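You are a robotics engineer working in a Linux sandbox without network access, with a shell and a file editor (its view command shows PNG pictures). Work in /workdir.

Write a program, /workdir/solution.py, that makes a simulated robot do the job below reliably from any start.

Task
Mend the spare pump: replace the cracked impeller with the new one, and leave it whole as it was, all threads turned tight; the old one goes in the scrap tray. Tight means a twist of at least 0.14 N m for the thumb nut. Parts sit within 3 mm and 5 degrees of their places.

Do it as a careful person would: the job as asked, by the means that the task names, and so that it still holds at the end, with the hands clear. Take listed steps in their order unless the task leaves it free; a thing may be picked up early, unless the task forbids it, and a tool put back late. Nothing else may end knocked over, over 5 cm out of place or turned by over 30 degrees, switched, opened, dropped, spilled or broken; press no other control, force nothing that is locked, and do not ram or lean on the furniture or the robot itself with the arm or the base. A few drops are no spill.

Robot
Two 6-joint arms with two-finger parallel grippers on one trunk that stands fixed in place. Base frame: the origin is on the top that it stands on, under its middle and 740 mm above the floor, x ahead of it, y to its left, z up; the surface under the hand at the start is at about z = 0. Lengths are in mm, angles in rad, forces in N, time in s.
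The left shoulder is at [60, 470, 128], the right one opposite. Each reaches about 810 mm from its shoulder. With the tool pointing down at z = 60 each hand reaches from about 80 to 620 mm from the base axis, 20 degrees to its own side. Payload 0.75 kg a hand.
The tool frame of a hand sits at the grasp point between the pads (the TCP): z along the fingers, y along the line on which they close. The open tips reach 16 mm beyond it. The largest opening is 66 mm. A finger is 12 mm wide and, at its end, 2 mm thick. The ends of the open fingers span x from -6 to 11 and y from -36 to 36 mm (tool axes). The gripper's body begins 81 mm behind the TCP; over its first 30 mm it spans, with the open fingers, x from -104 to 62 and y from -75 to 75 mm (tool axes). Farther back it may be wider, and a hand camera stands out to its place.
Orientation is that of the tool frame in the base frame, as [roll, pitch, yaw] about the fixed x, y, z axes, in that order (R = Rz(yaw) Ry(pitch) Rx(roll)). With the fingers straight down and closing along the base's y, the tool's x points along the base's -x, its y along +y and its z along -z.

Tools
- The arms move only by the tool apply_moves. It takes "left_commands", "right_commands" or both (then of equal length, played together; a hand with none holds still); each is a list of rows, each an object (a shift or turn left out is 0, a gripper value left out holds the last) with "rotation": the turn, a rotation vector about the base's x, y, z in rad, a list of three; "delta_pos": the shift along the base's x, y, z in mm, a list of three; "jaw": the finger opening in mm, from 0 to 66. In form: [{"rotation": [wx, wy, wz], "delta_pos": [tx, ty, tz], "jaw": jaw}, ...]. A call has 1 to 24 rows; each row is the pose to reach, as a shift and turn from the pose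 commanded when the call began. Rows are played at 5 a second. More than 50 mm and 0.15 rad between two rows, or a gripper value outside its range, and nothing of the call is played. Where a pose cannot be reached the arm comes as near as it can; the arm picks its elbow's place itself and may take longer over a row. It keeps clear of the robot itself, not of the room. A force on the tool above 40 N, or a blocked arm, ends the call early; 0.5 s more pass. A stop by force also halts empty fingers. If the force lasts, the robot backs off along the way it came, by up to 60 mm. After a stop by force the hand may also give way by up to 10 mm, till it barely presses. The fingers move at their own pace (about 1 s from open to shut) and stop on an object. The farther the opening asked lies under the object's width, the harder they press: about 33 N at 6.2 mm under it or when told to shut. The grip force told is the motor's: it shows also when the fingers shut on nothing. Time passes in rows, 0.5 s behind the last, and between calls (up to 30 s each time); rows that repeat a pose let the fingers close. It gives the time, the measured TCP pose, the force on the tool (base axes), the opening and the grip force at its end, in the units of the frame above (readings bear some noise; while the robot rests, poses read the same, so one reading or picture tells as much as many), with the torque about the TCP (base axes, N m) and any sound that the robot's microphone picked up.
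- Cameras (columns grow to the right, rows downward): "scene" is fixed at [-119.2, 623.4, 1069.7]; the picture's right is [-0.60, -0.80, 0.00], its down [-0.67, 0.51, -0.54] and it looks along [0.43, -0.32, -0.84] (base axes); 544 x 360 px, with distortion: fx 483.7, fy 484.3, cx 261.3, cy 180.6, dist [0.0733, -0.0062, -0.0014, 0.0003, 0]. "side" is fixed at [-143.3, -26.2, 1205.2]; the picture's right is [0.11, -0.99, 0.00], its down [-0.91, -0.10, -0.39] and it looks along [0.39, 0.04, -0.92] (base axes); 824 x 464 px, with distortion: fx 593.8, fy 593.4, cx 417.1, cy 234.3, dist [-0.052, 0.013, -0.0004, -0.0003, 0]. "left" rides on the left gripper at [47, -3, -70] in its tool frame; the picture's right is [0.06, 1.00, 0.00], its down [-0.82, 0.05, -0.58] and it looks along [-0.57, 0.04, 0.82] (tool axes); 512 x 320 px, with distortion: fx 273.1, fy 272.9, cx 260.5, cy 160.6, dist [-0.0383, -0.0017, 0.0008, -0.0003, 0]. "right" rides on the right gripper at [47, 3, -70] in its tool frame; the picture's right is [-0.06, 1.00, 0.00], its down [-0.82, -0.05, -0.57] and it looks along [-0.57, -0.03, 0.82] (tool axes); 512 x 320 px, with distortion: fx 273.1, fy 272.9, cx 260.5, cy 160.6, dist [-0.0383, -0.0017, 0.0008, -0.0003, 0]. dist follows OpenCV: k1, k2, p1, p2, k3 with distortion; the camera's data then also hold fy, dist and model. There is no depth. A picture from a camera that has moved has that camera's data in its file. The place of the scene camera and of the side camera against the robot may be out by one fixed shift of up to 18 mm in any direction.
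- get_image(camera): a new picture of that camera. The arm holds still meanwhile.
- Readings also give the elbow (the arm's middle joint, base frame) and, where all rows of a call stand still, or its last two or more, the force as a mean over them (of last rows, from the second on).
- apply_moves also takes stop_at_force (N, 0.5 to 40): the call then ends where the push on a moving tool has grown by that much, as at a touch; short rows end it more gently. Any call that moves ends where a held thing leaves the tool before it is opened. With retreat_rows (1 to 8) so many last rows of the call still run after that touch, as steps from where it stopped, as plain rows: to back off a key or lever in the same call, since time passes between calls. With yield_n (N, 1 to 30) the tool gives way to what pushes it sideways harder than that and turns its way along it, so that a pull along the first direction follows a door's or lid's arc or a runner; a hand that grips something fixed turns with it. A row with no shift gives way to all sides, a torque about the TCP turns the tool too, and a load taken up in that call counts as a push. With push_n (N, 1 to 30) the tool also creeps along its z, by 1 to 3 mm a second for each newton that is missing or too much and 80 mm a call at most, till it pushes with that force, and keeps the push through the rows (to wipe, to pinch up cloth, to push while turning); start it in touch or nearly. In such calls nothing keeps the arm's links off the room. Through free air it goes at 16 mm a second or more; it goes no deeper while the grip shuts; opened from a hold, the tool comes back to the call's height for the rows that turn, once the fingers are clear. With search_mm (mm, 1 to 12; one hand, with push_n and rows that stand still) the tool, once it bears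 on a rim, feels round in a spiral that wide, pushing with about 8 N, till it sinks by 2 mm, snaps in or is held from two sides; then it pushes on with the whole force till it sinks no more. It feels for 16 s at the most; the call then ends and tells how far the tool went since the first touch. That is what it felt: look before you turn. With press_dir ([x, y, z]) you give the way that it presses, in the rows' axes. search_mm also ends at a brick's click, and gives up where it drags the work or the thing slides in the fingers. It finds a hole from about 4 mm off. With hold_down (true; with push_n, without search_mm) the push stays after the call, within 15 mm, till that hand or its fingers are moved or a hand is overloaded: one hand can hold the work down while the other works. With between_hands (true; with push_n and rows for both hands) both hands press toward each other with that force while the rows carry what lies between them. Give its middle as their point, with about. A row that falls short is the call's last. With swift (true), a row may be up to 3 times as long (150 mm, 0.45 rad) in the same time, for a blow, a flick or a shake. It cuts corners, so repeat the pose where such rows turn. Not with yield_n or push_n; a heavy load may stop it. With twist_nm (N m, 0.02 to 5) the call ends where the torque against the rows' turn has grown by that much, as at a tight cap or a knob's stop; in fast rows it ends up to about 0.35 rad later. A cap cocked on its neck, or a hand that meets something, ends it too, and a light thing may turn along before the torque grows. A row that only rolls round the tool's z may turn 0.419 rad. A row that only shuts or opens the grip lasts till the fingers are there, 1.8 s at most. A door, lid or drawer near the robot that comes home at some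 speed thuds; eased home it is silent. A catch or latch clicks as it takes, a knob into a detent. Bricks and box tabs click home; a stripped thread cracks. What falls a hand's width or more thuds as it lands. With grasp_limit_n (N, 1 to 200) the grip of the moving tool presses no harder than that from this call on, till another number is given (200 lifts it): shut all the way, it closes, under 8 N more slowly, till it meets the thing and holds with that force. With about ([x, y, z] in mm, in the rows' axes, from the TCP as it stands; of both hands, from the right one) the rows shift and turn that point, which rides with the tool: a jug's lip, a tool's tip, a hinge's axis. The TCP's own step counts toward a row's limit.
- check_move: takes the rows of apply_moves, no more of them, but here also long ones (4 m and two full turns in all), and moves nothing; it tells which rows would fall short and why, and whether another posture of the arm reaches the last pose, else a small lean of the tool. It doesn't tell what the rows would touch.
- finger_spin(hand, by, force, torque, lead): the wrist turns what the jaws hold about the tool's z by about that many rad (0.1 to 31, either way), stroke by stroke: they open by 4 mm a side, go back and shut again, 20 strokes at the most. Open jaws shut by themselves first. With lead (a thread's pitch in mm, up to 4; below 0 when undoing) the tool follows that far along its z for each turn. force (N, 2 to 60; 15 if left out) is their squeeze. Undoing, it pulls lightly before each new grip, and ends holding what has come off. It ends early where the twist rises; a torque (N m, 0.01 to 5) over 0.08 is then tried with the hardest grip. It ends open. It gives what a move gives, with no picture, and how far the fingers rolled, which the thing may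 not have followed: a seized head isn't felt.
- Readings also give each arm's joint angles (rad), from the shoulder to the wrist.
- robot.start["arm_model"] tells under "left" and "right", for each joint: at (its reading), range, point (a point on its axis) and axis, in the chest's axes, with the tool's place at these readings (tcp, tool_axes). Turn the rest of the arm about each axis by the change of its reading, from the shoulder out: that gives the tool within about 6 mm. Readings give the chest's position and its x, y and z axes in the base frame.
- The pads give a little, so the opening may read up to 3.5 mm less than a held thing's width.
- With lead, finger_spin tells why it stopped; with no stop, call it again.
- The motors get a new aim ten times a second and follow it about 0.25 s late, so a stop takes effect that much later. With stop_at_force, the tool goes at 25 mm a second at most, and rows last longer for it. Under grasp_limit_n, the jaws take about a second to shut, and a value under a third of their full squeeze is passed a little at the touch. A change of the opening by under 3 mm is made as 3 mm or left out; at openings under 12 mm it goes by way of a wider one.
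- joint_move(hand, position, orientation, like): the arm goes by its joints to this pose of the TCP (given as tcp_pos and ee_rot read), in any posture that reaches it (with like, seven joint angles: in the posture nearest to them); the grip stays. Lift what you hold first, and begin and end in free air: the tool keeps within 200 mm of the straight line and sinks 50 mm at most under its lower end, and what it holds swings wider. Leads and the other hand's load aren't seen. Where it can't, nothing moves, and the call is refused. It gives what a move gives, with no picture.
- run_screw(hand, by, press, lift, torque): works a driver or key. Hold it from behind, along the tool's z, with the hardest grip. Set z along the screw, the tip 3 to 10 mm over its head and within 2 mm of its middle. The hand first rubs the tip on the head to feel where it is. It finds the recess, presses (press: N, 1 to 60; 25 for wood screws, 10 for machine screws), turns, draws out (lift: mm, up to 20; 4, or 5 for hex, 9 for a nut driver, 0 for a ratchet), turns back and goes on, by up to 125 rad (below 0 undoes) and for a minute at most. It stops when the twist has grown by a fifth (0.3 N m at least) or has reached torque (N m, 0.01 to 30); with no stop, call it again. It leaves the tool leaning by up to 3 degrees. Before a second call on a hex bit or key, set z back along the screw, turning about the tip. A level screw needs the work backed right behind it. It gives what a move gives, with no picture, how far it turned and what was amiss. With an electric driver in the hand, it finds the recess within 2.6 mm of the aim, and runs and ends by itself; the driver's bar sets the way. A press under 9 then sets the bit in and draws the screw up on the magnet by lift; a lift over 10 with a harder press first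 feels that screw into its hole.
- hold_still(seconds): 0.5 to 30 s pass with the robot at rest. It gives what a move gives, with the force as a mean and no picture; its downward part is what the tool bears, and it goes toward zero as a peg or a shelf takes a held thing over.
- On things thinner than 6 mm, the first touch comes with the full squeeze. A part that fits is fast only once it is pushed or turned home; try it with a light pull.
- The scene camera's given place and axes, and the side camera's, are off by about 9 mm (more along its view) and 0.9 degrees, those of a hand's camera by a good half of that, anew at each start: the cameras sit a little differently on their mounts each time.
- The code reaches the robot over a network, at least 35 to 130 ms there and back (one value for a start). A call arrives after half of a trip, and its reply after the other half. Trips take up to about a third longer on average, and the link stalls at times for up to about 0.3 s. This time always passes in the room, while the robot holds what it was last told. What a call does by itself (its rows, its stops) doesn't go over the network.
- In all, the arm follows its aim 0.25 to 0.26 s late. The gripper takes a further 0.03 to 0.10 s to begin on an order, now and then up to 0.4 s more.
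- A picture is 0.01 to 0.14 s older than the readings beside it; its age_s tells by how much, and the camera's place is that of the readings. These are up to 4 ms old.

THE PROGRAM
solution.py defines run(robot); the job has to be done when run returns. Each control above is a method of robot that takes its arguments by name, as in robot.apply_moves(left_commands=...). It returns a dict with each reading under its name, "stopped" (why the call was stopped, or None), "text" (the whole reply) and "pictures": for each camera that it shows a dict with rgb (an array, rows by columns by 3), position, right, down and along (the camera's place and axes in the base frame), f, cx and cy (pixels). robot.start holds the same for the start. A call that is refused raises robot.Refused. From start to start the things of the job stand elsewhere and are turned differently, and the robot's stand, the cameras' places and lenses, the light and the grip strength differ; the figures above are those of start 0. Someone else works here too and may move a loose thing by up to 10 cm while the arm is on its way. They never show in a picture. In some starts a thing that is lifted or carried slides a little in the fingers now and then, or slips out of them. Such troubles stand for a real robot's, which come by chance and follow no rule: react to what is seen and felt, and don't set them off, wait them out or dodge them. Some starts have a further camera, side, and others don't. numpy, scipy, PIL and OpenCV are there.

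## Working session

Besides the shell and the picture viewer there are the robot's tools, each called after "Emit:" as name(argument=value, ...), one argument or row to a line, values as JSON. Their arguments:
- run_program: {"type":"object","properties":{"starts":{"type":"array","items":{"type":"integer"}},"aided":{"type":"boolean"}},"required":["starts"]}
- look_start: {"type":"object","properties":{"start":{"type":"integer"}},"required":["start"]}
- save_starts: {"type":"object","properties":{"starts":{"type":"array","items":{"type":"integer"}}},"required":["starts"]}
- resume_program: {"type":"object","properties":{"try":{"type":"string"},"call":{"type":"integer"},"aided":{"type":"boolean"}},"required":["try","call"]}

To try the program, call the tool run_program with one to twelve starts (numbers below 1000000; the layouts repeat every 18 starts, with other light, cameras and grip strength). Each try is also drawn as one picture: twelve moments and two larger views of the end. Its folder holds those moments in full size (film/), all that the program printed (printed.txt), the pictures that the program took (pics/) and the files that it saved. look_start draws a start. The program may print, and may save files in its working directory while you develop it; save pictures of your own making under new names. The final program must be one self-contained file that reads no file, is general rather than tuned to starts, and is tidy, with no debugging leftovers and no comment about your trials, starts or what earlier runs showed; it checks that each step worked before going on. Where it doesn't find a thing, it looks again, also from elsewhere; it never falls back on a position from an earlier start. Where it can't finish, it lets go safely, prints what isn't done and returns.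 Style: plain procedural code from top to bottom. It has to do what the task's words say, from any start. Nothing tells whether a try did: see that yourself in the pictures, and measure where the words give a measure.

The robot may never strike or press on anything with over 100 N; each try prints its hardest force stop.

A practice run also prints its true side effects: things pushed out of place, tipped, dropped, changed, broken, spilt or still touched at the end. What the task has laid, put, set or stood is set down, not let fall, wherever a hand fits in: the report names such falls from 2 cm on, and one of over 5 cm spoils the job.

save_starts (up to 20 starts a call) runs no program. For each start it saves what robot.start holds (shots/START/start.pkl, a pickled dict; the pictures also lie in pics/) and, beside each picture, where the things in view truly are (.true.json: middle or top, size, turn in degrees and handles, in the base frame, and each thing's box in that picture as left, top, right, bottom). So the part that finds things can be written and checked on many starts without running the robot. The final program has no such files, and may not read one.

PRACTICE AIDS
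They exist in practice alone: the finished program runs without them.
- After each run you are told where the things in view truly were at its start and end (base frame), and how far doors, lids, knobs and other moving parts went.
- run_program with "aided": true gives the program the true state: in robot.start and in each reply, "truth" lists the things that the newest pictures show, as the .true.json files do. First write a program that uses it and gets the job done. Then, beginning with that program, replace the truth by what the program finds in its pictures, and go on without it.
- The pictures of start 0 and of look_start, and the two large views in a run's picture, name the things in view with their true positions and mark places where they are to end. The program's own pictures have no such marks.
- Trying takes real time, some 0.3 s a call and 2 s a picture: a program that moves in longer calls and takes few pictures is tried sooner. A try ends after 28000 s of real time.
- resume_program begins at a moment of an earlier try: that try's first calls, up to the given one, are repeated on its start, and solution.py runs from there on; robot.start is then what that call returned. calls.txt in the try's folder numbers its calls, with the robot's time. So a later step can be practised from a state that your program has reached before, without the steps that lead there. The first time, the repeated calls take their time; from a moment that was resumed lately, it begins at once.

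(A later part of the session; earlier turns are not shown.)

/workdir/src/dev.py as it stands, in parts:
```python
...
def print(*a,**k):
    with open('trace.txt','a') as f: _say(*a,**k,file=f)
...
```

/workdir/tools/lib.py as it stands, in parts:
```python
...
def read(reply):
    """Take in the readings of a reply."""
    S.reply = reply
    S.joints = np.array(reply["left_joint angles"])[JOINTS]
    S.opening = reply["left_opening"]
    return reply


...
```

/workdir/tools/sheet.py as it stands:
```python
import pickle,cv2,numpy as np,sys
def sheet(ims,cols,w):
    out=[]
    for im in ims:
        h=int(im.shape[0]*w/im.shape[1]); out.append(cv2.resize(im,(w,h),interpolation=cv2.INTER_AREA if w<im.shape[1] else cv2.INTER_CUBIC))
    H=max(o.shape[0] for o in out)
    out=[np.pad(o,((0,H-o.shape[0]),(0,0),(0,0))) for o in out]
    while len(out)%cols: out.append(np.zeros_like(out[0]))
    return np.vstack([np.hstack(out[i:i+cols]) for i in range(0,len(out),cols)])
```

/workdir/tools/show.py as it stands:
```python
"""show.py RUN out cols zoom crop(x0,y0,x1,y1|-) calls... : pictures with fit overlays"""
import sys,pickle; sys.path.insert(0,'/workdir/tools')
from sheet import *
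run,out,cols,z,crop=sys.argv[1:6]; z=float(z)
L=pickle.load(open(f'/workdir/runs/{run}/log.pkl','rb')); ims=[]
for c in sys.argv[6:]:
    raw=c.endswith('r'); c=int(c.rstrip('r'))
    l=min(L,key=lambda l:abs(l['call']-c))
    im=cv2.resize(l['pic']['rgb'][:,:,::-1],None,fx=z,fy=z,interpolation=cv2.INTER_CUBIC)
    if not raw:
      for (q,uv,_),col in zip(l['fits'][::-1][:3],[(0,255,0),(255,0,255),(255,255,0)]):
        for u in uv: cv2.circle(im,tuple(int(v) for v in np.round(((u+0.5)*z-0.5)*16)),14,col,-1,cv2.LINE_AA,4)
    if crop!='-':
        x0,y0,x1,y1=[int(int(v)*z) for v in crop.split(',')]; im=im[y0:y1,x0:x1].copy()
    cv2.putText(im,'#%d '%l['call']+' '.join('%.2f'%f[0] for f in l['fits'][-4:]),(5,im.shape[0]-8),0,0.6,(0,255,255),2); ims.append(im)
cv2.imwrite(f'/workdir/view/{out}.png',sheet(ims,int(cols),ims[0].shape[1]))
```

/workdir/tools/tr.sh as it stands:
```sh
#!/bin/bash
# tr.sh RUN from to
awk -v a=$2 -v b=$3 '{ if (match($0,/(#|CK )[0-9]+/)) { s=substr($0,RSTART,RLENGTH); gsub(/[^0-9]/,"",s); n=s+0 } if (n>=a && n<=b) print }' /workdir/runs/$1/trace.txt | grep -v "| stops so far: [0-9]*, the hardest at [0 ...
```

```bash
cd /workdir && tools/tr.sh 042_start11 358 392 190; echo; tools/tr.sh 042_start10 332 410 190 | grep -v "pump fit\|line_up\|lower_to"; echo; tools/tr.sh 042_start12 150 164 190;  echo; tools/tr.sh 042_start12 603 640 190
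```

```text
 #360 t616 line_up(30, 0.4) hand [ -0.52 -0.18 151.02] lean [ 0.21 -0.08] yaw-1.2 F [0.2, -1.1, 2.5] Tz -0.01 jaw 15.2 lead [ 2.7 -0.1 -0.7]
 #361 pump fit 0.92 [-0.04 0.11 0.01] [-0.05 0.14 -0.21]
 #361 fit_grip share 0.58 [ 0.61 -0.19 27.65] tilt [ 3.1 -0.09] yaw 90.0
 #362 t618 line_up(30, 0.4) hand [ 1.83 0.19 148.62] lean [-2.8 -0.08] yaw-0.9 F [-0.2, -1.0, 1.8] Tz 0.02 jaw 15.2 lead [ 2.9 -0.1 -0.8]
 #365 t622 feel_down(102.5,) 7.3 hand [ 2.06 0.03 137.36] lean [-2.51 -0.59] yaw-1.4 F [-1.4, -0.1, 11.2] Tz 0.02 jaw 15.2 lead [ 2.6 0.1 -4.2]
 #366 apply_moves | the left tool went since the first touch: [-0.2, 0.7, -4.8]
 #367 t640 feel_down(102.5,) 2.6 hand [ 1.98 0.27 132.72] lean [-2.69 -0.96] yaw-1.8 F [-5.1, -1.1, 15.8] Tz 0.04 jaw 15.2 lead [-0. 0. -2.5]
 #371 pump fit 0.90 [ 0. -0.04 -0.01] [ 0.12 -0.04 0.2 ]
 #371 fit_grip share 0.46 [ 0.61 -0.19 27.65] tilt [ 3.1 -0.09] yaw 90.0
 #380 t661 line_up(30, 0.4) hand [ 0.58 -0.51 150.66] lean [-3.12 -0.37] yaw-1.0 F [-5.6, 6.5, 15.7] Tz 0.04 jaw 15.0 lead [ 2.8 -0.1 -0.8]
 #381 pump fit 0.89 [-0.03 0.02 0.06] [ 0.28 -0.5 -0.18]
 #381 fit_grip share 0.37 [ 0.61 -0.19 27.65] tilt [ 3.1 -0.09] yaw 90.0
 #382 apply_moves | stopped in row 6 (left hand): the held thing left the tool; the commanded pose is now the measured one
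CK 382 == let_go new impeller
CK 382 == find_again new impeller new impeller
SLIP new impeller at [263.6 191.2 118.43] rel [ 2.49 -1.94]
 #386 pump fit 0.82 [0.03 0.04 0.05] [ 0.15 0.04 -0.08]
 #386 on_seat new impeller rise None shares [0.82 0.3 0.3 0.42 0.49 0.49 0.46 0.46 0.47]
 #388 t670 roll(0.92,) hand [ 3.65 -2.95 185.17] lean [-0.45 -0.29] yaw-53.5 F [1.0, -3.1, -2.2] Tz -0.02 jaw 30.0 lead [0.7 0.5 5.5]
 likely new impeller []
 #391 t674 roll(-2.22,) hand [-30.37 43.23 219.32] lean [1.18 0.63] yaw73.1 F [0.2, -0.4, -0.7] Tz 0.02 jaw 66.0 lead [-0. 0.4 0.5]
 likely new impeller []

 #339 t558 feel_down(102.5,) 2.7 hand [ 2.01 0.33 138.18] lean [ 0.35 -0.78] yaw-0.6 F [-1.0, -0.3, 9.0] Tz 0.01 jaw 15.1 lead [ 2.8 -0.6 -5.7]
 #340 apply_moves | the left tool went since the first touch: [0.0, -0.4, -7.5]
 #341 t576 feel_down(102.5,) -4.7 hand [ 2.16 -0.25 130.72] lean [ 0.21 -1.07] yaw-1.6 F [-8.2, 6.9, 15.6] Tz 0.01 jaw 15.1 lead [ 0.1 -0.2 -2.1]
 #344 apply_moves | stopped in row 5 (left hand): the force on the tool passed its limit at 42 N (the readings are from after the stop); the commanded pose is now the measured one
 #349 on_seat new impeller rise 13.60647157948172 shares [0.6 0.38 0.53 0.54 0.54 0.76 0.77 0.5 0.53]
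CK 349 == let_go 
CK 352 == push_on new impeller 
 #363 t607 grasp() 1.0 hand [ 0.99 -0.38 127.98] lean [ 0.06 -0.23] yaw0.2 F [0.3, -0.2, 7.0] Tz 0.0 jaw 15.1 lead [ 2.2 0.8 -1.2]
 #369 on_seat new impeller rise 12.149701669837768 shares [0.67 0.43 0.61 0.61 0.77 0.77 0.77 0.53 0.52]
CK 369 == let_go 
CK 372 == push_on new impeller 
 #383 t634 grasp() 1.0 hand [ -0.89 0.03 126.36] lean [-0.09 0.18] yaw-0.3 F [0.5, -3.4, 5.4] Tz 0.01 jaw 15.1 lead [ 3.1 -0.6 -0.7]
 #389 on_seat new impeller rise 6.183594361685721 shares [0.69 0.79 0.77 0.77 0.83 0.59 0.59 0.28 0.28]
CK 389 == let_go 
CK 392 == push_on new impeller 
 #400 t656 grasp() 1.0 hand [ 0.34 0.2 121.78] lean [ 0.36 -0.29] yaw0.1 F [-0.6, 0.0, 7.3] Tz -0.03 jaw 15.1 lead [ 2.6 -0.6 -0.6]
 #406 on_seat new impeller rise 0.22601730255442476 shares [0.89 0.82 0.83 0.6 0.44 0.45 0.32 0.22 0.23]
CK 406 == push_on cap 

 #154 t287 line_up() hand [-19.96 -43.22 160.57] lean [0.07 0.25] yaw127.1 F [-0.6, -3.0, 1.7] Tz 0.05 jaw 31.1 lead [ 2.5 -1.1 -0.6]
 #156 t290 lower_to(145.7,) 1.0 hand [-20.18 -42.47 146.33] lean [ 0.16 -0.2 ] yaw127.0 F [0.4, -0.2, 1.7] Tz 0.03 jaw 31.1 lead [ 2.7 -1.7 -3.8]
 #157 t291 grasp() 1.0 hand [-20.77 -43.39 146.33] lean [ 0.1 -0.45] yaw127.0 F [-1.3, 1.2, 5.9] Tz 0.02 jaw 19.6 lead [ 3.3 -0.8 -3.8]
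 #158 apply_moves | stopped in row 4 (left hand): the force on the tool passed its limit at 40 N (the readings are from after the stop); the commanded pose is now the measured one
 #158 t292 roll(-5.4,) stopped in row 4 (left hand): the force on the tool passed its limit at 40 N (the readings are from after the stop); the commanded pose is now the measured one hand [-
 #160 t295 roll(0.19,) hand [-20.82 -44.19 147.83] lean [-0.1 -0.31] yaw127.0 F [-1.0, 2.5, -1.6] Tz 0.01 jaw 31.1 lead [ 0.8 -1.1 1.8]
 #161 t296 grasp() 1.0 hand [-20.56 -43.73 147.83] lean [-0.23 -0.22] yaw126.7 F [0.2, 1.8, 0.3] Tz 0.01 jaw 19.9 lead [ 0.6 -1.6 1.8]
 #162 t300 roll(-5.41,) hand [-21.32 -44.16 148.95] lean [-1.17 0.69] yaw76.3 F [0.4, -1.7, 3.3] Tz -0.01 jaw 19.2 lead [ 1.6 -0.7 2.4]
 #164 t305 roll(5.4,) hand [-20.24 -46.26 145.43] lean [-0.1 -0.02] yaw127.2 F [-0.6, -3.8, -0.8] Tz -0.02 jaw 31.1 lead [0.4 1.3 3.8]

 #604 t953 feel_down(128.6,) 5.0 hand [-19.21 43.1 154.33] lean [ 0.57 -1.37] yaw79.2 F [-0.1, 1.1, 9.4] Tz -0.04 jaw 19.6 lead [ 1.1 -1.9 -2.9]
 #605 apply_moves | the left tool went since the first touch: [-1.6, -1.4, -4.4] / stopped in row 4 (left hand): it sank and bears again, or is held from two sides; the commanded pose is now
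 #607 t968 feel_down(128.6,) 0.4 hand [-21.19 41.59 149.8 ] lean [ 1.07 -3.01] yaw79.3 F [-1.1, 4.1, 13.9] Tz -0.04 jaw 19.2 lead [ 0.1 -0.2 -5. ]
 #608 t971 roll(5.39,) hand [-19.44 42.2 147.55] lean [ 1.62 -2.56] yaw130.7 F [-0.4, 1.7, 9.7] Tz -0.01 jaw 19.2 lead [-1.7 -0.9 -2.7]
 #610 t975 comes_off() 1.0 hand [-20.28 43.28 152.63] lean [ 1.91 -1.19] yaw130.9 F [-0.2, -4.5, -23.7] Tz 0.04 jaw 19.2 lead [ 1.3 -2.8 13.5]
 #611 apply_moves | stopped in row 2 (left hand): the held thing left the tool; the commanded pose is now the measured one
CK 611 == let_go second nut
CK 611 == find_again second nut second nut
SLIP second nut at [133.46 198.65 178.34] rel [-20.44 43.86]
 #615 pump fit 0.68 [ 0.02 -0.22 0.14] [ 1.41 -0.08 -0.1 ]
 #615 on_seat second nut rise 4.23856349114692 shares [0.68 0.88 0.88 0.89 0.89]
CK 615 == screw_on second nut 
 #616 t983 roll(-5.4,) hand [-19.95 40.66 228.01] lean [-0.41 -1.02] yaw79.6 F [1.7, -3.5, 1.9] Tz 0.0 jaw 31.1 lead [-0.1 1.7 0.8]
 #619 pump fit 0.83 [ 0.18 -0.02 0.36] [-0.79 -0.66 -0.43]
 #622 t991 line_up() hand [-20.22 43.02 166.15] lean [-0.13 0.03] yaw80.0 F [-0.5, -0.6, 2.0] Tz 0.01 jaw 31.1 lead [ 2.3 -1.1 -1. ]
 #625 t994 lower_to(149.94,) 1.0 hand [-19.54 42.91 149.47] lean [ 0.08 -0.09] yaw79.9 F [-0.3, 0.4, 2.6] Tz 0.0 jaw 31.1 lead [ 1.6 -0.9 -1.5]
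 #626 t995 grasp() 1.0 hand [-20.88 42.46 149.18] lean [ 0.09 -0.15] yaw79.7 F [-1.3, 0.0, 4.7] Tz -0.03 jaw 19.6 lead [ 2.9 -0.4 -1.2]
 #627 t996 feel_down(128.6,) -0.7 hand [-20.88 42.46 149.18] lean [ 0.09 -0.15] yaw79.7 F [-0.5, 1.2, 12.6] Tz -0.04 jaw 19.2 lead [ 2.9 -0.4 -3.7]
 #628 t1000 roll(5.4,) hand [-19.05 43.15 147.46] lean [ 0.15 -0.49] yaw131.0 F [-0.8, -0.4, 5.2] Tz 0.03 jaw 19.2 lead [ 1. -1.2 -2. ]
 #630 t1002 comes_off() 0.0 hand [-19.4 42.98 148.32] lean [-0.02 -0.3 ] yaw131.1 F [0.4, -0.2, 3.9] Tz -0.02 jaw 19.2 lead [0. 0. 0.]
 #635 t1010 roll(-5.38,) hand [-19.94 40.92 187.56] lean [-0.79 0.08] yaw79.3 F [1.4, -3.9, -0.2] Tz 0.01 jaw 31.1 lead [0.9 0.8 2.1]
 #638 pump fit 0.84 [ 0.11 -0.04 0.12] [-0.43 -0.25 0.49]
 #640 t1016 line_up() hand [-19.88 43.17 165.34] lean [-0.13 0.4 ] yaw79.9 F [-0.7, 0.0, 1.6] Tz -0.04 jaw 31.1 lead [ 2.3 -1. -1. ]
```

```bash
cd /workdir && tools/tr.sh 042_start15 425 476 190; python3 tools/show.py 042_start15 out 3 0.9 - 443 447 452 456 463 467
```

```text
 #427 fit_resting housing share 0.88 [348.29 92.55 0.1 ] moved [-0.13 1.07 0. ] tilt 0 yaw 22.0
 #430 fit_resting housing share 0.90 [348.17 91.66 -0.08] moved [-0.12 -0.89 -0. ] tilt 0 yaw 21.8
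 #432 t669 line_up() hand [201.51 -51.45 87.88] lean [0.05 0.25] yaw-69.0 F [0.2, 0.6, 1.5] Tz 0.06 jaw 38.5 lead [ 3.4 0. -0.1]
 #434 t671 lower_to(62.92,) 1.0 hand [202.23 -51.48 63.51] lean [0.42 0.02] yaw-69.5 F [1.4, -1.2, 2.6] Tz 0.02 jaw 38.5 lead [ 2.6 0.1 -1.6]
 #435 t673 grasp() 1.0 hand [203.28 -50.65 63.5 ] lean [ 0.29 -0.07] yaw-69.5 F [-2.2, 2.3, 4.0] Tz 0.07 jaw 22.4 lead [ 1.5 -0.8 -1.6]
 #437 apply_moves | heard: thud / stopped in row 6 (left hand): the held thing left the tool; the commanded pose is now the measured one
CK 437 == let_go housing
CK 437 == find_again housing housing
SLIP housing at [347.29 93.57 167.36] rel [199.97 -49.56]
 #441 t681 roll(1.17,) hand [198.68 -50.08 274.89] lean [-0.95 -0.69] yaw-136.0 F [-6.0, 6.9, -4.4] Tz 0.02 jaw 38.1 lead [ 1.4 0.7 -2.2]
 #445 fit_resting housing share 0.09 [364.17 93.45 0.01] moved [16.88 -0.12 0. ] tilt 0 yaw -43.2
 #448 t690 roll(-1.46,) hand [ -1.64 0.05 183.8 ] lean [ 1.59 -0.15] yaw-75.2 F [0.8, -3.5, -0.1] Tz 0.01 jaw 66.0 lead [-1.2 -1.1 -1.7]
 likely housing []
 #451 t701 roll(-2.19,) hand [163.75 -6.08 215.13] lean [-0.52 1.98] yaw72.5 F [-3.3, 5.4, -3.3] Tz -0.01 jaw 66.0 lead [ 1.3 -1.4 -1.9]
 likely housing [array([421.7 , 129.29])]
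 #454 t713 roll(4.4,) hand [ 181.69 -103.36 217.17] lean [-1.47 -1.74] yaw176.5 F [1.5, -1.8, 2.1] Tz -0.01 jaw 66.0 lead [ 0.6 -0.5 -2.1]
 likely housing []
 #457 t723 roll(-2.21,) hand [258.65 -42.98 204.13] lean [1.42 0.52] yaw-47.0 F [7.1, -8.7, 3.0] Tz 0.0 jaw 66.0 lead [-2.7 0.6 8.8]
 likely housing [array([132.05, -68.03])]
 #461 t749 roll(-1.44,) hand [-24.28 82.55 288.11] lean [0.46 1.92] yaw7.5 F [0.2, 2.8, -2.8] Tz 0.0 jaw 66.0 lead [ 0.5 -1.6 -3.8]
 #465 fit_resting housing share 0.23 [118.51 -83.55 3.98] moved [-13.55 -15.52 0. ] tilt 0 yaw -104.0
 #468 t761 roll(-0.84,) hand [ -4.28 7.92 182.37] lean [-0.4 -0.16] yaw56.1 F [0.7, 0.0, -1.7] Tz 0.01 jaw 66.0 lead [ 1. -2.1 -1.7]
 likely housing []
 #472 t788 roll(4.58,) hand [ -3.11 1. 183.82] lean [-1.74 -1.27] yaw154.5 F [-0.9, 4.5, -2.8] Tz -0.02 jaw 66.0 lead [ 1.4 -2.6 -3.4]
 likely housing [array([-118.09, -62.65]), array([-80.49, -38.16])]
 #474 FAILED the housing was not found <- see_through let_go find_again locate
CK 474 == let_go 
```

View /workdir/view/out.png

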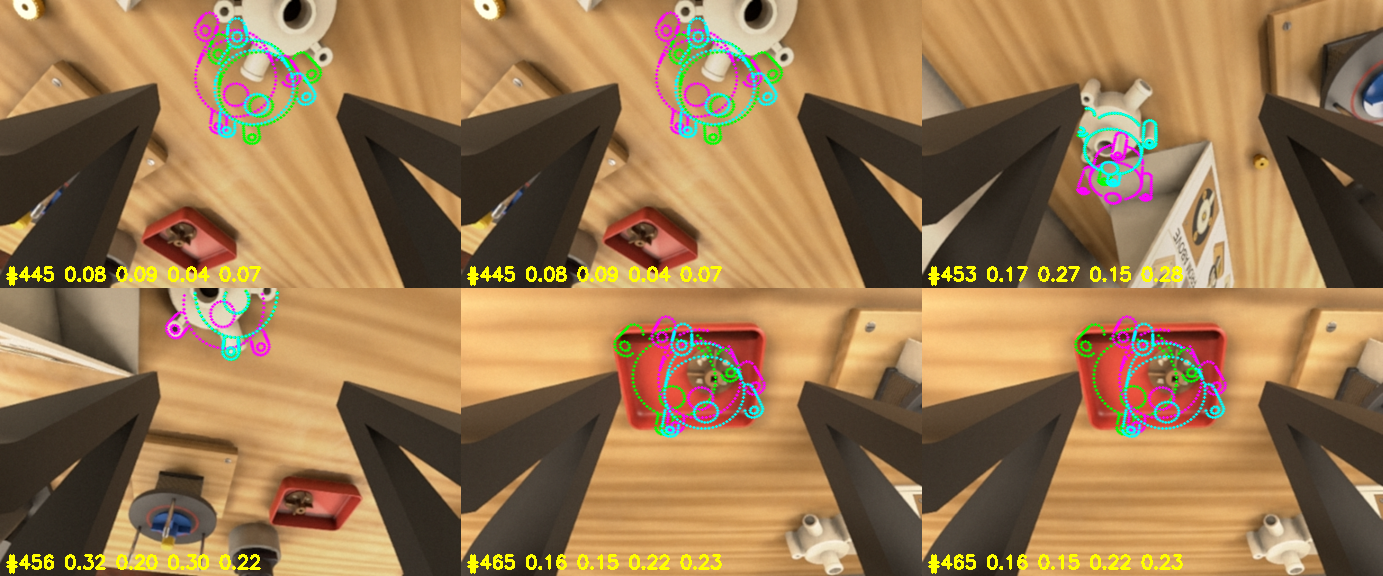

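```bash
cd /workdir && python3 tools/show.py 042_start11 out 3 1.7 130,0,390,230 357 361 371 361r 386 386r; tools/tr.sh 042_start11 335 362 190; grep -h "fit_grip" runs/042_*/trace.txt | awk '{ if ($0 ~ / (2[6-9]|3[0-3])\.[0-9]* *\] tilt/) print }' | cut -c1-100
```

```text
 #336 t580 roll(-2.02,) hand [ 27.97 151.51 178.56] lean [-0.99 0.19] yaw-19.9 F [0.8, -0.7, -0.3] Tz 0.01 jaw 66.0 lead [ 3.2 -0.6 2. ]
 #340 fit_resting new impeller share 0.97 [282.68 337.37 0.07] moved [-0.93 -0.02 0. ] tilt 0 yaw 68.8
 #347 t597 line_up() hand [ 19.19 144.36 44.68] lean [0.17 0.14] yaw-21.1 F [0.6, -0.5, 1.6] Tz 0.03 jaw 30.0 lead [ 3.5 -0.1 -1.5]
 #349 t599 lower_to(30.07,) 1.0 hand [ 18.42 144.76 30.39] lean [0.12 0.16] yaw-21.4 F [0.4, 0.2, 1.7] Tz 0.01 jaw 30.0 lead [ 4.1 -0.5 -1.5]
 #350 t601 grasp() 1.0 hand [ 18.44 144.79 30.39] lean [ 0.01 -0.02] yaw-21.7 F [1.3, -0.8, 4.0] Tz -0.03 jaw 15.2 lead [ 4.1 -0.6 -1.5]
 #353 t606 roll(-0.76,) hand [ 15.3 146.01 197.59] lean [0.09 0.06] yaw21.6 F [-0.6, -0.3, -2.3] Tz 0.01 jaw 15.2 lead [ 5.4 -0.6 5.7]
 #356 pump fit 0.88 [0.06 0.04 0.01] [-0.61 -0.06 -0.37]
 #356 fit_grip share 0.96 [-0.27 0.03 29.99] tilt [-0.37 -0.16] yaw 89.6
 #360 t616 line_up(30, 0.4) hand [ -0.52 -0.18 151.02] lean [ 0.21 -0.08] yaw-1.2 F [0.2, -1.1, 2.5] Tz -0.01 jaw 15.2 lead [ 2.7 -0.1 -0.7]
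 #361 pump fit 0.92 [-0.04 0.11 0.01] [-0.05 0.14 -0.21]
 #361 fit_grip share 0.58 [ 0.61 -0.19 27.65] tilt [ 3.1 -0.09] yaw 90.0
 #362 t618 line_up(30, 0.4) hand [ 1.83 0.19 148.62] lean [-2.8 -0.08] yaw-0.9 F [-0.2, -1.0, 1.8] Tz 0.02 jaw 15.2 lead [ 2.9 -0.1 -0.8]
   #275 fit_grip share 0.85 [ 0.12 -0.31 30.71] tilt [1.53 0.53] yaw 180.0
   #327 fit_grip share 0.94 [ 1.87  0.03 32.71] tilt [-0.36 -0.19] yaw 179.8
   #331 fit_grip share 0.93 [ 1.75  0.03 32.96] tilt [-0.27 -0.19] yaw 179.8
   #305 fit_grip share 0.83 [ 0.46 -0.38 31.28] tilt [1.76 0.78] yaw -179.8
   #356 fit_grip share 0.96 [-0.27  0.03 29.99] tilt [-0.37 -0.16] yaw 89.6
   #361 fit_grip share 0.58 [ 0.61 -0.19 27.65] tilt [ 3.1  -0.09] yaw 90.0
   #371 fit_grip share 0.46 [ 0.61 -0.19 27.65] tilt [ 3.1  -0.09] yaw 90.0
   #381 fit_grip share 0.37 [ 0.61 -0.19 27.65] tilt [ 3.1  -0.09] yaw 90.0
   #289 fit_grip share 0.89 [ 0.78 -0.15 29.22] tilt [-0.12  0.17] yaw -179.7
   #346 fit_grip share 0.91 [ 0.02  0.04 33.36] tilt [-0.87 -0.06] yaw 89.7
   #352 fit_grip share 0.89 [-0.16  0.03 33.  ] tilt [ 0.29 -0.13] yaw 89.9
   #299 fit_grip share 0.83 [-0.44 -0.4  29.67] tilt [0.31 1.02] yaw -179.6
   #354 fit_grip share 0.93 [ 0.64  0.06 29.57] tilt [-0.4  -0.13] yaw -179.5
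   #359 fit_grip share 0.91 [ 0.64  0.06 29.3 ] tilt [-0.07 -0.07] yaw -179.5
   #285 fit_grip share 0.92 [-0.46 -0.24 30.45] tilt [0.19 0.6 ] yaw 179.9
   #331 fit_grip share 1.00 [ 0.29  0.09 29.95] tilt [-0.34 -0.3 ] yaw 179.9
   #333 fit_grip share 0.97 [ 0.29  0.08 29.79] tilt [-0.28 -0.21] yaw 179.9
   #209 fit_grip share 0.19 [-0.    0.   26.56] tilt [-0.  0.] yaw 180.0
   #296 fit_grip share 0.89 [ 0.44 -0.53 29.69] tilt [0.66 1.05] yaw -180.0
   #371 fit_grip share 0.41 [-0.5   0.   28.88] tilt [0.06 0.15] yaw 90.0
   #375 fit_grip share 0.42 [-0.5   0.   28.88] tilt [0.06 0.15] yaw 90.0
   #63 fit_grip share 0.19 [-0.    0.   27.67] tilt [-0.  0.] yaw 180.0
   #276 fit_grip share 0.87 [ 0.01 -0.25 30.53] tilt [1.24 0.55] yaw -179.6
   #341 fit_grip share 1.00 [-0.66  0.22 29.17] tilt [-0.37 -0.35] yaw 0.2
   #345 fit_grip share 0.95 [-0.67  0.22 28.99] tilt [-0.26 -0.2 ] yaw 0.4
```

View /workdir/view/out.png

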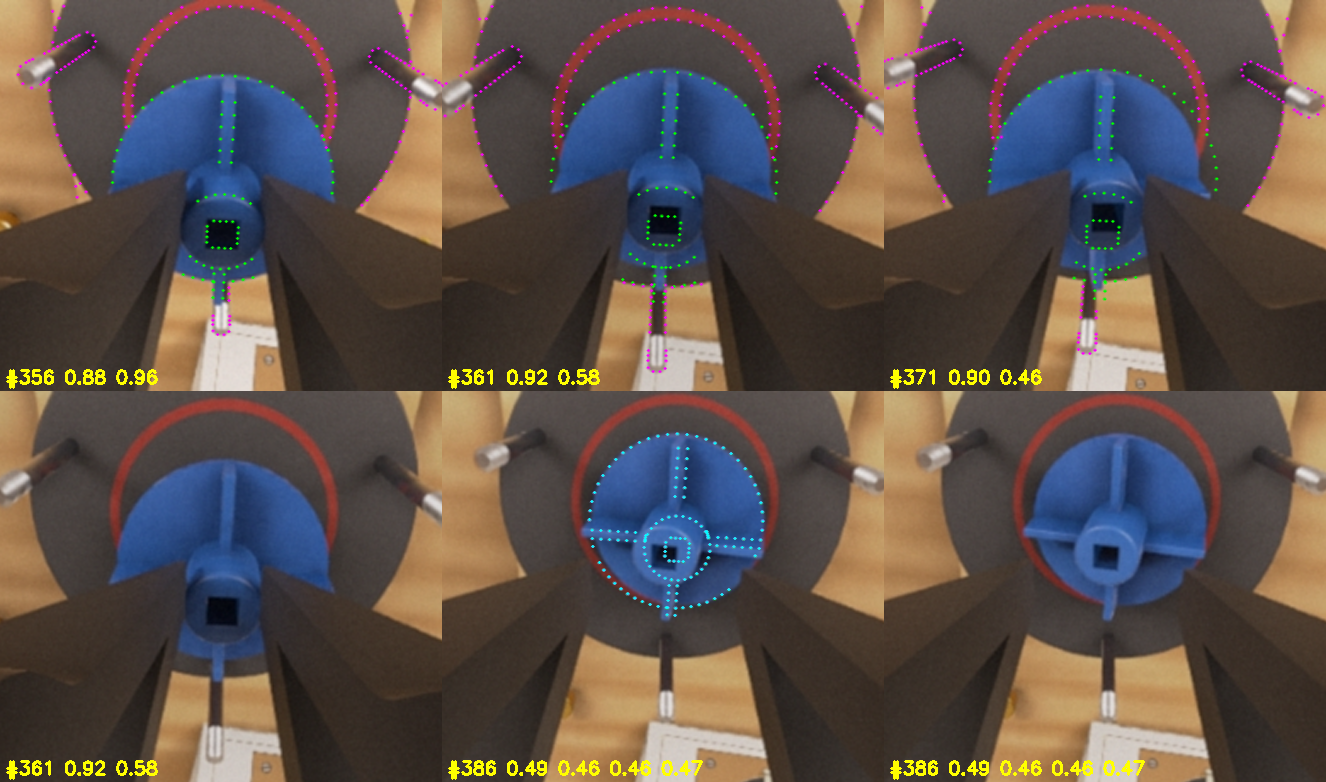

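```bash
cd /workdir && for d in runs/041_* runs/042_*; do echo $d; grep -h "fit_grip" $d/trace.txt | sed 's/  */ /g; s/\[ /[/g' | awk '{ s=$4; if (s<0.75) print }' | cut -c1-90; done; python3 - <<'EOF'
import re,glob,numpy as np
for d in sorted(glob.glob('/workdir/runs/04[12]_*')):
    o=[]
    for m in re.finditer(r'#(\d+) fit_grip share (\S+) \[(.*?)\] tilt \[(.*?)\]',open(d+'/trace.txt').read()):
        g=np.array(m.group(3).split(),float); t=np.array(m.group(4).split(),float)
        nom=min((17.5,22,30,62),key=lambda n:abs(n-g[2]))
        if abs(g[2]-nom)>1.8 or abs(g[0])>2.2 or abs(t[0])>3: o.append('#%s %s %.1f,%.1f t%.0f'%(m.group(1),m.group(2),g[0],g[2],t[0]))
    print(d[-8:],' | '.join(o))
EOF
```

```text
runs/041_start17
 #246 fit_grip share 0.74 [0.48 0.25 62.01] tilt [0.4 -0.31] yaw 156.7
 #642 fit_grip share 0.74 [-0. 0.06 22.07] tilt [-0.17 -0.33] yaw -1.0
runs/041_start4
 #501 fit_grip share 0.22 [1.83 0. 21.12] tilt [-0.6 0.12] yaw 135.3
 #505 fit_grip share 0.64 [3.07 -0.13 22.43] tilt [2.94 0.12] yaw 134.7
 #518 fit_grip share 0.74 [1.67 0.06 24.2 ] tilt [3.58 0.15] yaw 135.6
 #524 fit_grip share 0.74 [1.35 0.01 24.62] tilt [3.8 0.09] yaw 135.2
 #535 fit_grip share 0.72 [1.91 0.01 25.84] tilt [4.7 -0.19] yaw 131.3
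runs/041_start5
runs/041_start8
runs/042_start10
 #74 fit_grip share 0.67 [-2.26 0.23 25.96] tilt [1.64 -0.07] yaw 177.0
runs/042_start11
 #245 fit_grip share 0.71 [0.68 -0.02 62.31] tilt [0.35 0.06] yaw 177.7
 #361 fit_grip share 0.58 [0.61 -0.19 27.65] tilt [3.1 -0.09] yaw 90.0
 #371 fit_grip share 0.46 [0.61 -0.19 27.65] tilt [3.1 -0.09] yaw 90.0
 #381 fit_grip share 0.37 [0.61 -0.19 27.65] tilt [3.1 -0.09] yaw 90.0
runs/042_start12
 #225 fit_grip share 0.73 [1.02 0.17 62.99] tilt [-0.18 -0.19] yaw 157.4
 #430 fit_grip share 0.72 [0.33 0.14 61.33] tilt [-0.18 -0.17] yaw 157.3
 #433 fit_grip share 0.74 [0.31 0.13 61.31] tilt [-0.16 -0.15] yaw 157.4
runs/042_start15
 #241 fit_grip share 0.74 [-0.31 -0.06 61.4 ] tilt [0.32 0.11] yaw 157.3
runs/042_start5
runs/042_start6
 #76 fit_grip share 0.17 [-0. 0. 24.41] tilt [-0. 0.] yaw 180.0
 #209 fit_grip share 0.19 [-0. 0. 26.56] tilt [-0. 0.] yaw 180.0
 #371 fit_grip share 0.41 [-0.5 0. 28.88] tilt [0.06 0.15] yaw 90.0
 #375 fit_grip share 0.42 [-0.5 0. 28.88] tilt [0.06 0.15] yaw 90.0
 #447 fit_grip share 0.72 [0.13 0.12 62.81] tilt [-0.32 -0.11] yaw 162.7
 #452 fit_grip share 0.72 [0.11 0.13 62.81] tilt [-0.31 -0.11] yaw 162.7
runs/042_start7
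 #63 fit_grip share 0.19 [-0. 0. 27.67] tilt [-0. 0.] yaw 180.0
 #186 fit_grip share 0.22 [-0. 0. 25.77] tilt [-0. 0.] yaw 180.0
_start17 #465 0.84 0.1,65.0 t0 | #469 0.81 0.1,65.1 t0
1_start4 #344 0.88 -0.2,31.9 t-1 | #349 0.90 -0.3,31.9 t-1 | #505 0.64 3.1,22.4 t3 | #518 0.74 1.7,24.2 t4 | #524 0.74 1.4,24.6 t4 | #535 0.72 1.9,25.8 t5 | #538 0.83 1.4,27.1 t5 | #949 0.80 2.6,20.9 t-0 | #955 0.85 2.5,21.1 t-0
1_start5 #61 0.91 -3.7,21.5 t-1 | #449 0.91 -0.3,19.5 t-1 | #452 0.93 -0.7,20.0 t-1
1_start8 #593 0.98 -0.7,19.6 t0
_start10 #74 0.67 -2.3,26.0 t2 | #327 0.94 1.9,32.7 t-0 | #331 0.93 1.8,33.0 t-0
_start11 #271 0.93 2.5,16.2 t-1 | #361 0.58 0.6,27.6 t3 | #371 0.46 0.6,27.6 t3 | #381 0.37 0.6,27.6 t3
_start12 #73 0.90 1.1,24.1 t-2 | #133 0.83 -1.7,19.3 t1 | #346 0.91 0.0,33.4 t-1 | #352 0.89 -0.2,33.0 t0 | #395 1.00 -0.4,19.7 t2
_start15 
2_start5 #619 0.85 0.5,20.0 t0 | #623 0.80 0.5,19.9 t0
2_start6 #76 0.17 -0.0,24.4 t-0 | #149 0.88 0.4,20.1 t-0 | #209 0.19 -0.0,26.6 t-0
2_start7 #63 0.19 -0.0,27.7 t-0 | #186 0.22 -0.0,25.8 t-0
```

```bash
cd /workdir && ls src tools && wc -l src/*.py && cat build.sh && cat src/10_head.py src/20_vision.py
```

```text
src:
10_head.py
20_vision.py
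30_shapes.py
40_arm.py
50_calib.py
60_table.py
70_steps.py
dev.py
x0.py
x1.py
x2.py

tools:
Ts.pkl
base.py
col.py
fing1.py
fric.py
g2.py
g3.py
g4.py
g5.py
g6.py
geo1.py
geofit.py
kin1.py
lib.py
mos.py
obs.py
sheet.py
show.py
sum.py
t_cand.py
t_col.py
t_nut.py
t_ret.py
t_ret2.py
t_sur.py
tr.sh
vis.py
   98 src/10_head.py
  181 src/20_vision.py
  103 src/30_shapes.py
  221 src/40_arm.py
  203 src/50_calib.py
  118 src/60_table.py
  691 src/70_steps.py
   59 src/dev.py
   35 src/x0.py
    3 src/x1.py
   31 src/x2.py
 1743 total
#!/bin/bash
# usage: build.sh [experiment file]
cd /workdir
if [ -z "$1" ]; then cat src/[0-9]*.py > solution.py; else cat src/[0-9]*.py src/dev.py src/x0.py $1 > solution.py; fi
cat src/[0-9]*.py > tools/lib.py
python3 -m py_compile solution.py
"""Replace the pump's impeller with the left hand, guided by its camera.

Lengths are in mm and angles in rad. Poses are 4x4 matrices in the base frame.
The frame of each part has its origin on the part's axis, at its underside.
"""
from types import SimpleNamespace

import cv2
import numpy as np
from numpy.linalg import inv, norm
from scipy import ndimage
from scipy.optimize import least_squares
from scipy.spatial.transform import Rotation

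# The pump, in its own frame: origin on the table under the shaft, outlet toward -x.
DECK = 83.0
STUD_ANGLES = np.radians([0.0, 115.0, -115.0])
STUD_CIRCLE = 48.0
STUD_TOP = 132.5
NUT_SEAT = 123.7
OVER_ALL = 168.0
PITCH = 0.8
THREAD = 4.9
TIGHT = 0.21

# The hand.
DOWN = np.diag([-1.0, 1.0, -1.0])
TIP = 16.0
JOINTS = [0, 1, 3, 4, 5, 6]
SHAKE = np.array([8.0, 0.0, 0.0, 8.0, 0.0, 25.0]) / 1000
SAG = np.array([0.0, -5.0, -7.0, 0.0, 0.0, 0.0]) / 1000
# Boxes round the fingers, camera, rail and bracket: height over the TCP, back, front, half width.
HAND_BOXES = [(-TIP, -11, 6, 24), (0, -16, 13, 33), (15, -21, 20, 40), (30, -26, 26, 47), (54, -63, 0, 18),
              (66, -24, 24, 76), (81, -35, 108, 24), (140, -35, 35, 35)]

# How far the fingers may slant at the table with the camera, or with the bracket, on the low side.
SLANTS = (0.78, -0.63)

S = SimpleNamespace()


class Failed(Exception):
    """A step did not work and cannot be put right."""


class Slipped(Failed):
    """The held part has left the fingers."""


# ---------------------------------------------------------------- geometry

def frame(rotation=np.eye(3), origin=(0, 0, 0)):
    pose = np.eye(4)
    pose[:3, :3] = rotation
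    pose[:3, 3] = origin
    return pose


def shift(x=0.0, y=0.0, z=0.0):
    return frame(origin=(x, y, z))


def turn(vector):
    return Rotation.from_rotvec(vector).as_matrix()


def spin(angle):
    return frame(turn([0, 0, angle]))


def rotvec(matrix):
    return Rotation.from_matrix(matrix[:3, :3]).as_rotvec()


def nudge(six):
    return frame(turn(six[:3]), six[3:])


def apply(pose, points):
    return np.asarray(points, float) @ pose[:3, :3].T + pose[:3, 3]


def heading(pose):
    return np.arctan2(pose[1, 0], pose[0, 0])


def wrap(angle, period=2 * np.pi):
    return (angle + period / 2) % period - period / 2


def hand_down(position, yaw):
    """The tool pointing straight down, its camera looking toward the direction yaw."""
    return frame(turn([0, 0, yaw]) @ DOWN, position)


def hand_yaw(pose):
    return np.arctan2(-pose[0, 1], pose[1, 1])


# ---------------------------------------------------------------- pictures

# Columns: brightness, red against blue ("warm"), green against both.
CHANNELS = np.array([[1 / 3, 1, -0.5], [1 / 3, 0, 1], [1 / 3, -1, -0.5]], np.float32)


def project(view, points):
    """Pixels of points that are given in the camera's frame."""
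    depth = np.maximum(points[..., 2], 1.0)
    x, y = points[..., 0] / depth, points[..., 1] / depth
    k1, k2, p1, p2 = view.dist[:4]
    r2 = np.minimum(x * x + y * y, 2.0)
    k = 1 + k1 * r2 + k2 * r2 * r2
    u = x * k + 2 * p1 * x * y + p2 * (r2 + 2 * x * x)
    v = y * k + p1 * (r2 + 2 * y * y) + 2 * p2 * x * y
    return np.stack([u, v], -1) * view.focal + view.centre


def pixels(view, points):
    return project(view, apply(inv(view.pose), points))


def sample(image, uv, outside=None):
    """Values of an image at an array of pixels of any shape."""
    flat = uv.reshape(-1, 2).astype(np.float32)
    grid = np.resize(flat, (len(flat) // 1024 + 1, 1024, 2))
    border = cv2.BORDER_REPLICATE if outside is None else cv2.BORDER_CONSTANT
    values = cv2.remap(image, grid, None, cv2.INTER_LINEAR, borderMode=border, borderValue=outside or 0)
    return values.reshape((-1,) + image.shape[2:])[:len(flat)].reshape(uv.shape[:-1] + image.shape[2:])


def make_view(picture):
    """A picture, also in the three CHANNELS, with its camera."""
    rgb = cv2.GaussianBlur(picture["rgb"].astype(np.float32), (0, 0), 0.6) + 25
    axes = np.array([picture["right"], picture["down"], picture["along"]]).T
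    return SimpleNamespace(
        rgb=rgb, colour=np.log(rgb) @ CHANNELS,
        pose=frame(turn(rotvec(axes)), picture["position"]),
        focal=np.array([picture["f"], picture.get("fy", picture["f"])]),
        centre=np.array([picture["cx"], picture["cy"]]),
        dist=np.array(picture.get("dist", np.zeros(5)), float),
        blind=np.pad(np.zeros(np.array(rgb.shape[:2]) - 6, np.float32), 3, constant_values=1))


# ---------------------------------------------------------------- fitting shapes to pictures
# A shape is a list of items (kind, pose, sizes...). "drum" and "block" are solids that hide
# what lies behind them; the other kinds are edges that should show in a picture.

def placed(shape, pose):
    return [(item[0], pose @ item[1]) + item[2:] for item in shape]


def solids(shape):
    return [item for item in shape if item[0] in ("drum", "block")]


def hidden(points, eye, shape):
    """Which of the points the solids of a shape hide from the eye."""
    out = np.zeros(len(points), bool)
    for kind, pose, *size in solids(shape):
        local = inv(pose)
        start = apply(local, eye)
        ray = apply(local, points) - start
        length = norm(ray, axis=1)
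        ray = ray / length[:, None] + 1e-9
        if kind == "drum":
            radius, bottom, top = size
            a = ray[:, 0] ** 2 + ray[:, 1] ** 2
            b = ray[:, :2] @ start[:2]
            root = np.sqrt(np.maximum(b * b - a * (start[:2] @ start[:2] - (radius - 0.15) ** 2), 0))
            ends = (np.array([[bottom + 0.1], [top - 0.1]]) - start[2]) / ray[:, 2]
            enter = np.maximum((-b - root) / a, ends.min(0))
            leave = np.minimum((-b + root) / a, ends.max(0))
        else:
            ends = (np.array([np.add(size[0], 0.1), np.add(size[1], -0.1)])[:, None] - start) / ray
            enter, leave = ends.min(0).max(1), ends.max(0).min(1)
        out |= (leave > np.maximum(enter, 0)) & (enter < length - 0.6)
    return out


def outline(shape, eye):
    """Points along the edges of a shape as seen from the eye, and the edges' directions there."""
    points, directions = [np.zeros((0, 3))], [np.zeros((0, 3))]
    for kind, pose, *size in shape:
        if kind in ("drum", "block"):
            continue
        x, y, _ = apply(inv(pose), eye)
        steps = (np.arange(size[-1]) + 0.5) / size[-1]
        if kind == "line":
            start, end = np.array(size[:2], float)
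            along = start + steps[:, None] * (end - start)
            way = np.tile((end - start) / norm(end - start), (len(steps), 1))
        elif kind == "sides":
            radius, bottom, top = size[:3]
            if np.hypot(x, y) < 1.3 * radius:
                continue
            angle = np.repeat(np.arctan2(y, x) + np.array([1, -1]) * np.arccos(radius / np.hypot(x, y)), len(steps))
            along = np.c_[radius * np.cos(angle), radius * np.sin(angle), np.tile(bottom + steps * (top - bottom), 2)]
            way = np.tile([0.0, 0.0, 1.0], (len(angle), 1))
        else:
            radius, height = size[:2]
            angle = 2 * np.pi * steps
            near = x * np.cos(angle) + y * np.sin(angle) > radius
            angle = angle[{"ring": near | ~near, "near": near, "far": ~near}[kind]]
            along = np.c_[radius * np.cos(angle), radius * np.sin(angle), np.full(len(angle), height)]
            way = np.c_[-np.sin(angle), np.cos(angle), np.zeros(len(angle))]
        points.append(apply(pose, along))
        directions.append(way @ pose[:3, :3].T)
    return np.vstack(points), np.vstack(directions)


def edges_in_view(view, shape, pose, others=()):
    """The edge points of a shape that the camera can see, their pixels and their normals."""
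    to_camera = inv(view.pose) @ pose
    eye = inv(to_camera)[:3, 3]
    points, directions = outline(shape, eye)
    uv = project(view, apply(to_camera, points))
    along = project(view, apply(to_camera, points + 0.1 * directions)) - uv
    normal = along[:, ::-1] * [1, -1] / (norm(along, axis=1)[:, None] + 1e-9)
    seen = sample(view.blind, uv, 1) < 0.1
    seen[seen] = ~hidden(points[seen], eye, list(shape) + placed(others, inv(pose)))
    return points[seen], uv[seen], normal[seen]


def edge_offsets(view, uv, normal, reach):
    """For each point, how far along its normal the picture has steps in colour (inf: none)."""
    steps = np.arange(-reach - 1.5, reach + 1.51, 0.5)
    line = uv[:, None] + normal[:, None] * steps[:, None]
    aside = (normal[:, ::-1] * [1, -1])[:, None]
    profile = np.mean([sample(view.rgb, line + k * aside) for k in (-1, 0, 1)], 0)
    profile = profile / profile.mean(1)[:, None] @ CHANNELS
    slope = norm(profile[:, 4:] - profile[:, :-4], axis=2) / 2
    before, here, after = slope[:, :-2], slope[:, 1:-1], slope[:, 2:]
    peak = (here >= before) & (here > after) & (here > 0.03) & (here > 0.3 * slope.max(1)[:, None])
    offset = steps[3:-3] + 0.25 * (before - after) / np.minimum(before - 2 * here + after, -1e-9)
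    return np.where(peak, offset, np.inf)


def slide_onto_edges(view, shape, pose, reach, others=()):
    """The pose shifted across the view to where the shape's outline meets the most contrast."""
    points, uv, normal = edges_in_view(view, shape, pose, others)
    if len(points) < 10:
        return pose
    keep = slice(None, None, len(points) // 200 + 1)
    grid = np.linspace(-reach, reach, 2 * int(reach / 1.5) + 1)
    moves = np.stack(np.meshgrid(grid, grid), -1).reshape(-1, 2)
    at, across = uv[keep, None] + moves, 1.5 * normal[keep, None]
    smooth = cv2.GaussianBlur(view.colour, (0, 0), 1.0)
    contrast = norm(sample(smooth, at + across) - sample(smooth, at - across), axis=2)
    best = moves[(np.minimum(contrast, 0.3) * (1 - sample(view.blind, at, 1))).mean(0).argmax()]
    depth = np.median(apply(inv(view.pose) @ pose, points)[:, 2])
    return shift(*view.pose[:3, :2] @ (best * depth / view.focal)) @ pose


def fit_shape(view, shape, pose, slack, others=(), reaches=(6, 4, 3, 2), prior=None):
    """Fit a shape's pose to the picture's edges, held to the prior by the six slacks.

    Returns the pose and the share of the shape's visible edges that the picture shows.
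    """
    prior = pose if prior is None else prior
    stiffness = 1 / np.square(slack)
    to_camera = inv(view.pose)
    for reach in reaches:
        points, uv, normal = edges_in_view(view, shape, pose, others)
        if len(points) < 12:
            return pose, 0.0
        offsets = edge_offsets(view, uv, normal, reach)
        for _ in range(4):
            now = project(view, apply(to_camera @ pose, points))
            gaps = offsets - ((now - uv) * normal).sum(1)[:, None]
            gap = np.clip(gaps[np.arange(len(gaps)), np.abs(gaps).argmin(1)], -99, 99)
            weight = (np.abs(gap) < reach) / (1 + (3 * gap / reach) ** 2)
            slope = np.stack([((project(view, apply(to_camera @ pose @ nudge(e), points)) - now) * normal).sum(1)
                              for e in np.eye(6) * 1e-4], 1) / 1e-4
            off = inv(prior) @ pose
            pull = stiffness * np.r_[rotvec(off), off[:3, 3]]
            pose = pose @ nudge(np.linalg.solve(slope.T @ (slope * weight[:, None]) + np.diag(stiffness),
                                                slope.T @ (weight * gap) - pull))
    return pose, float(np.mean(np.abs(gap) < 1.0))
```

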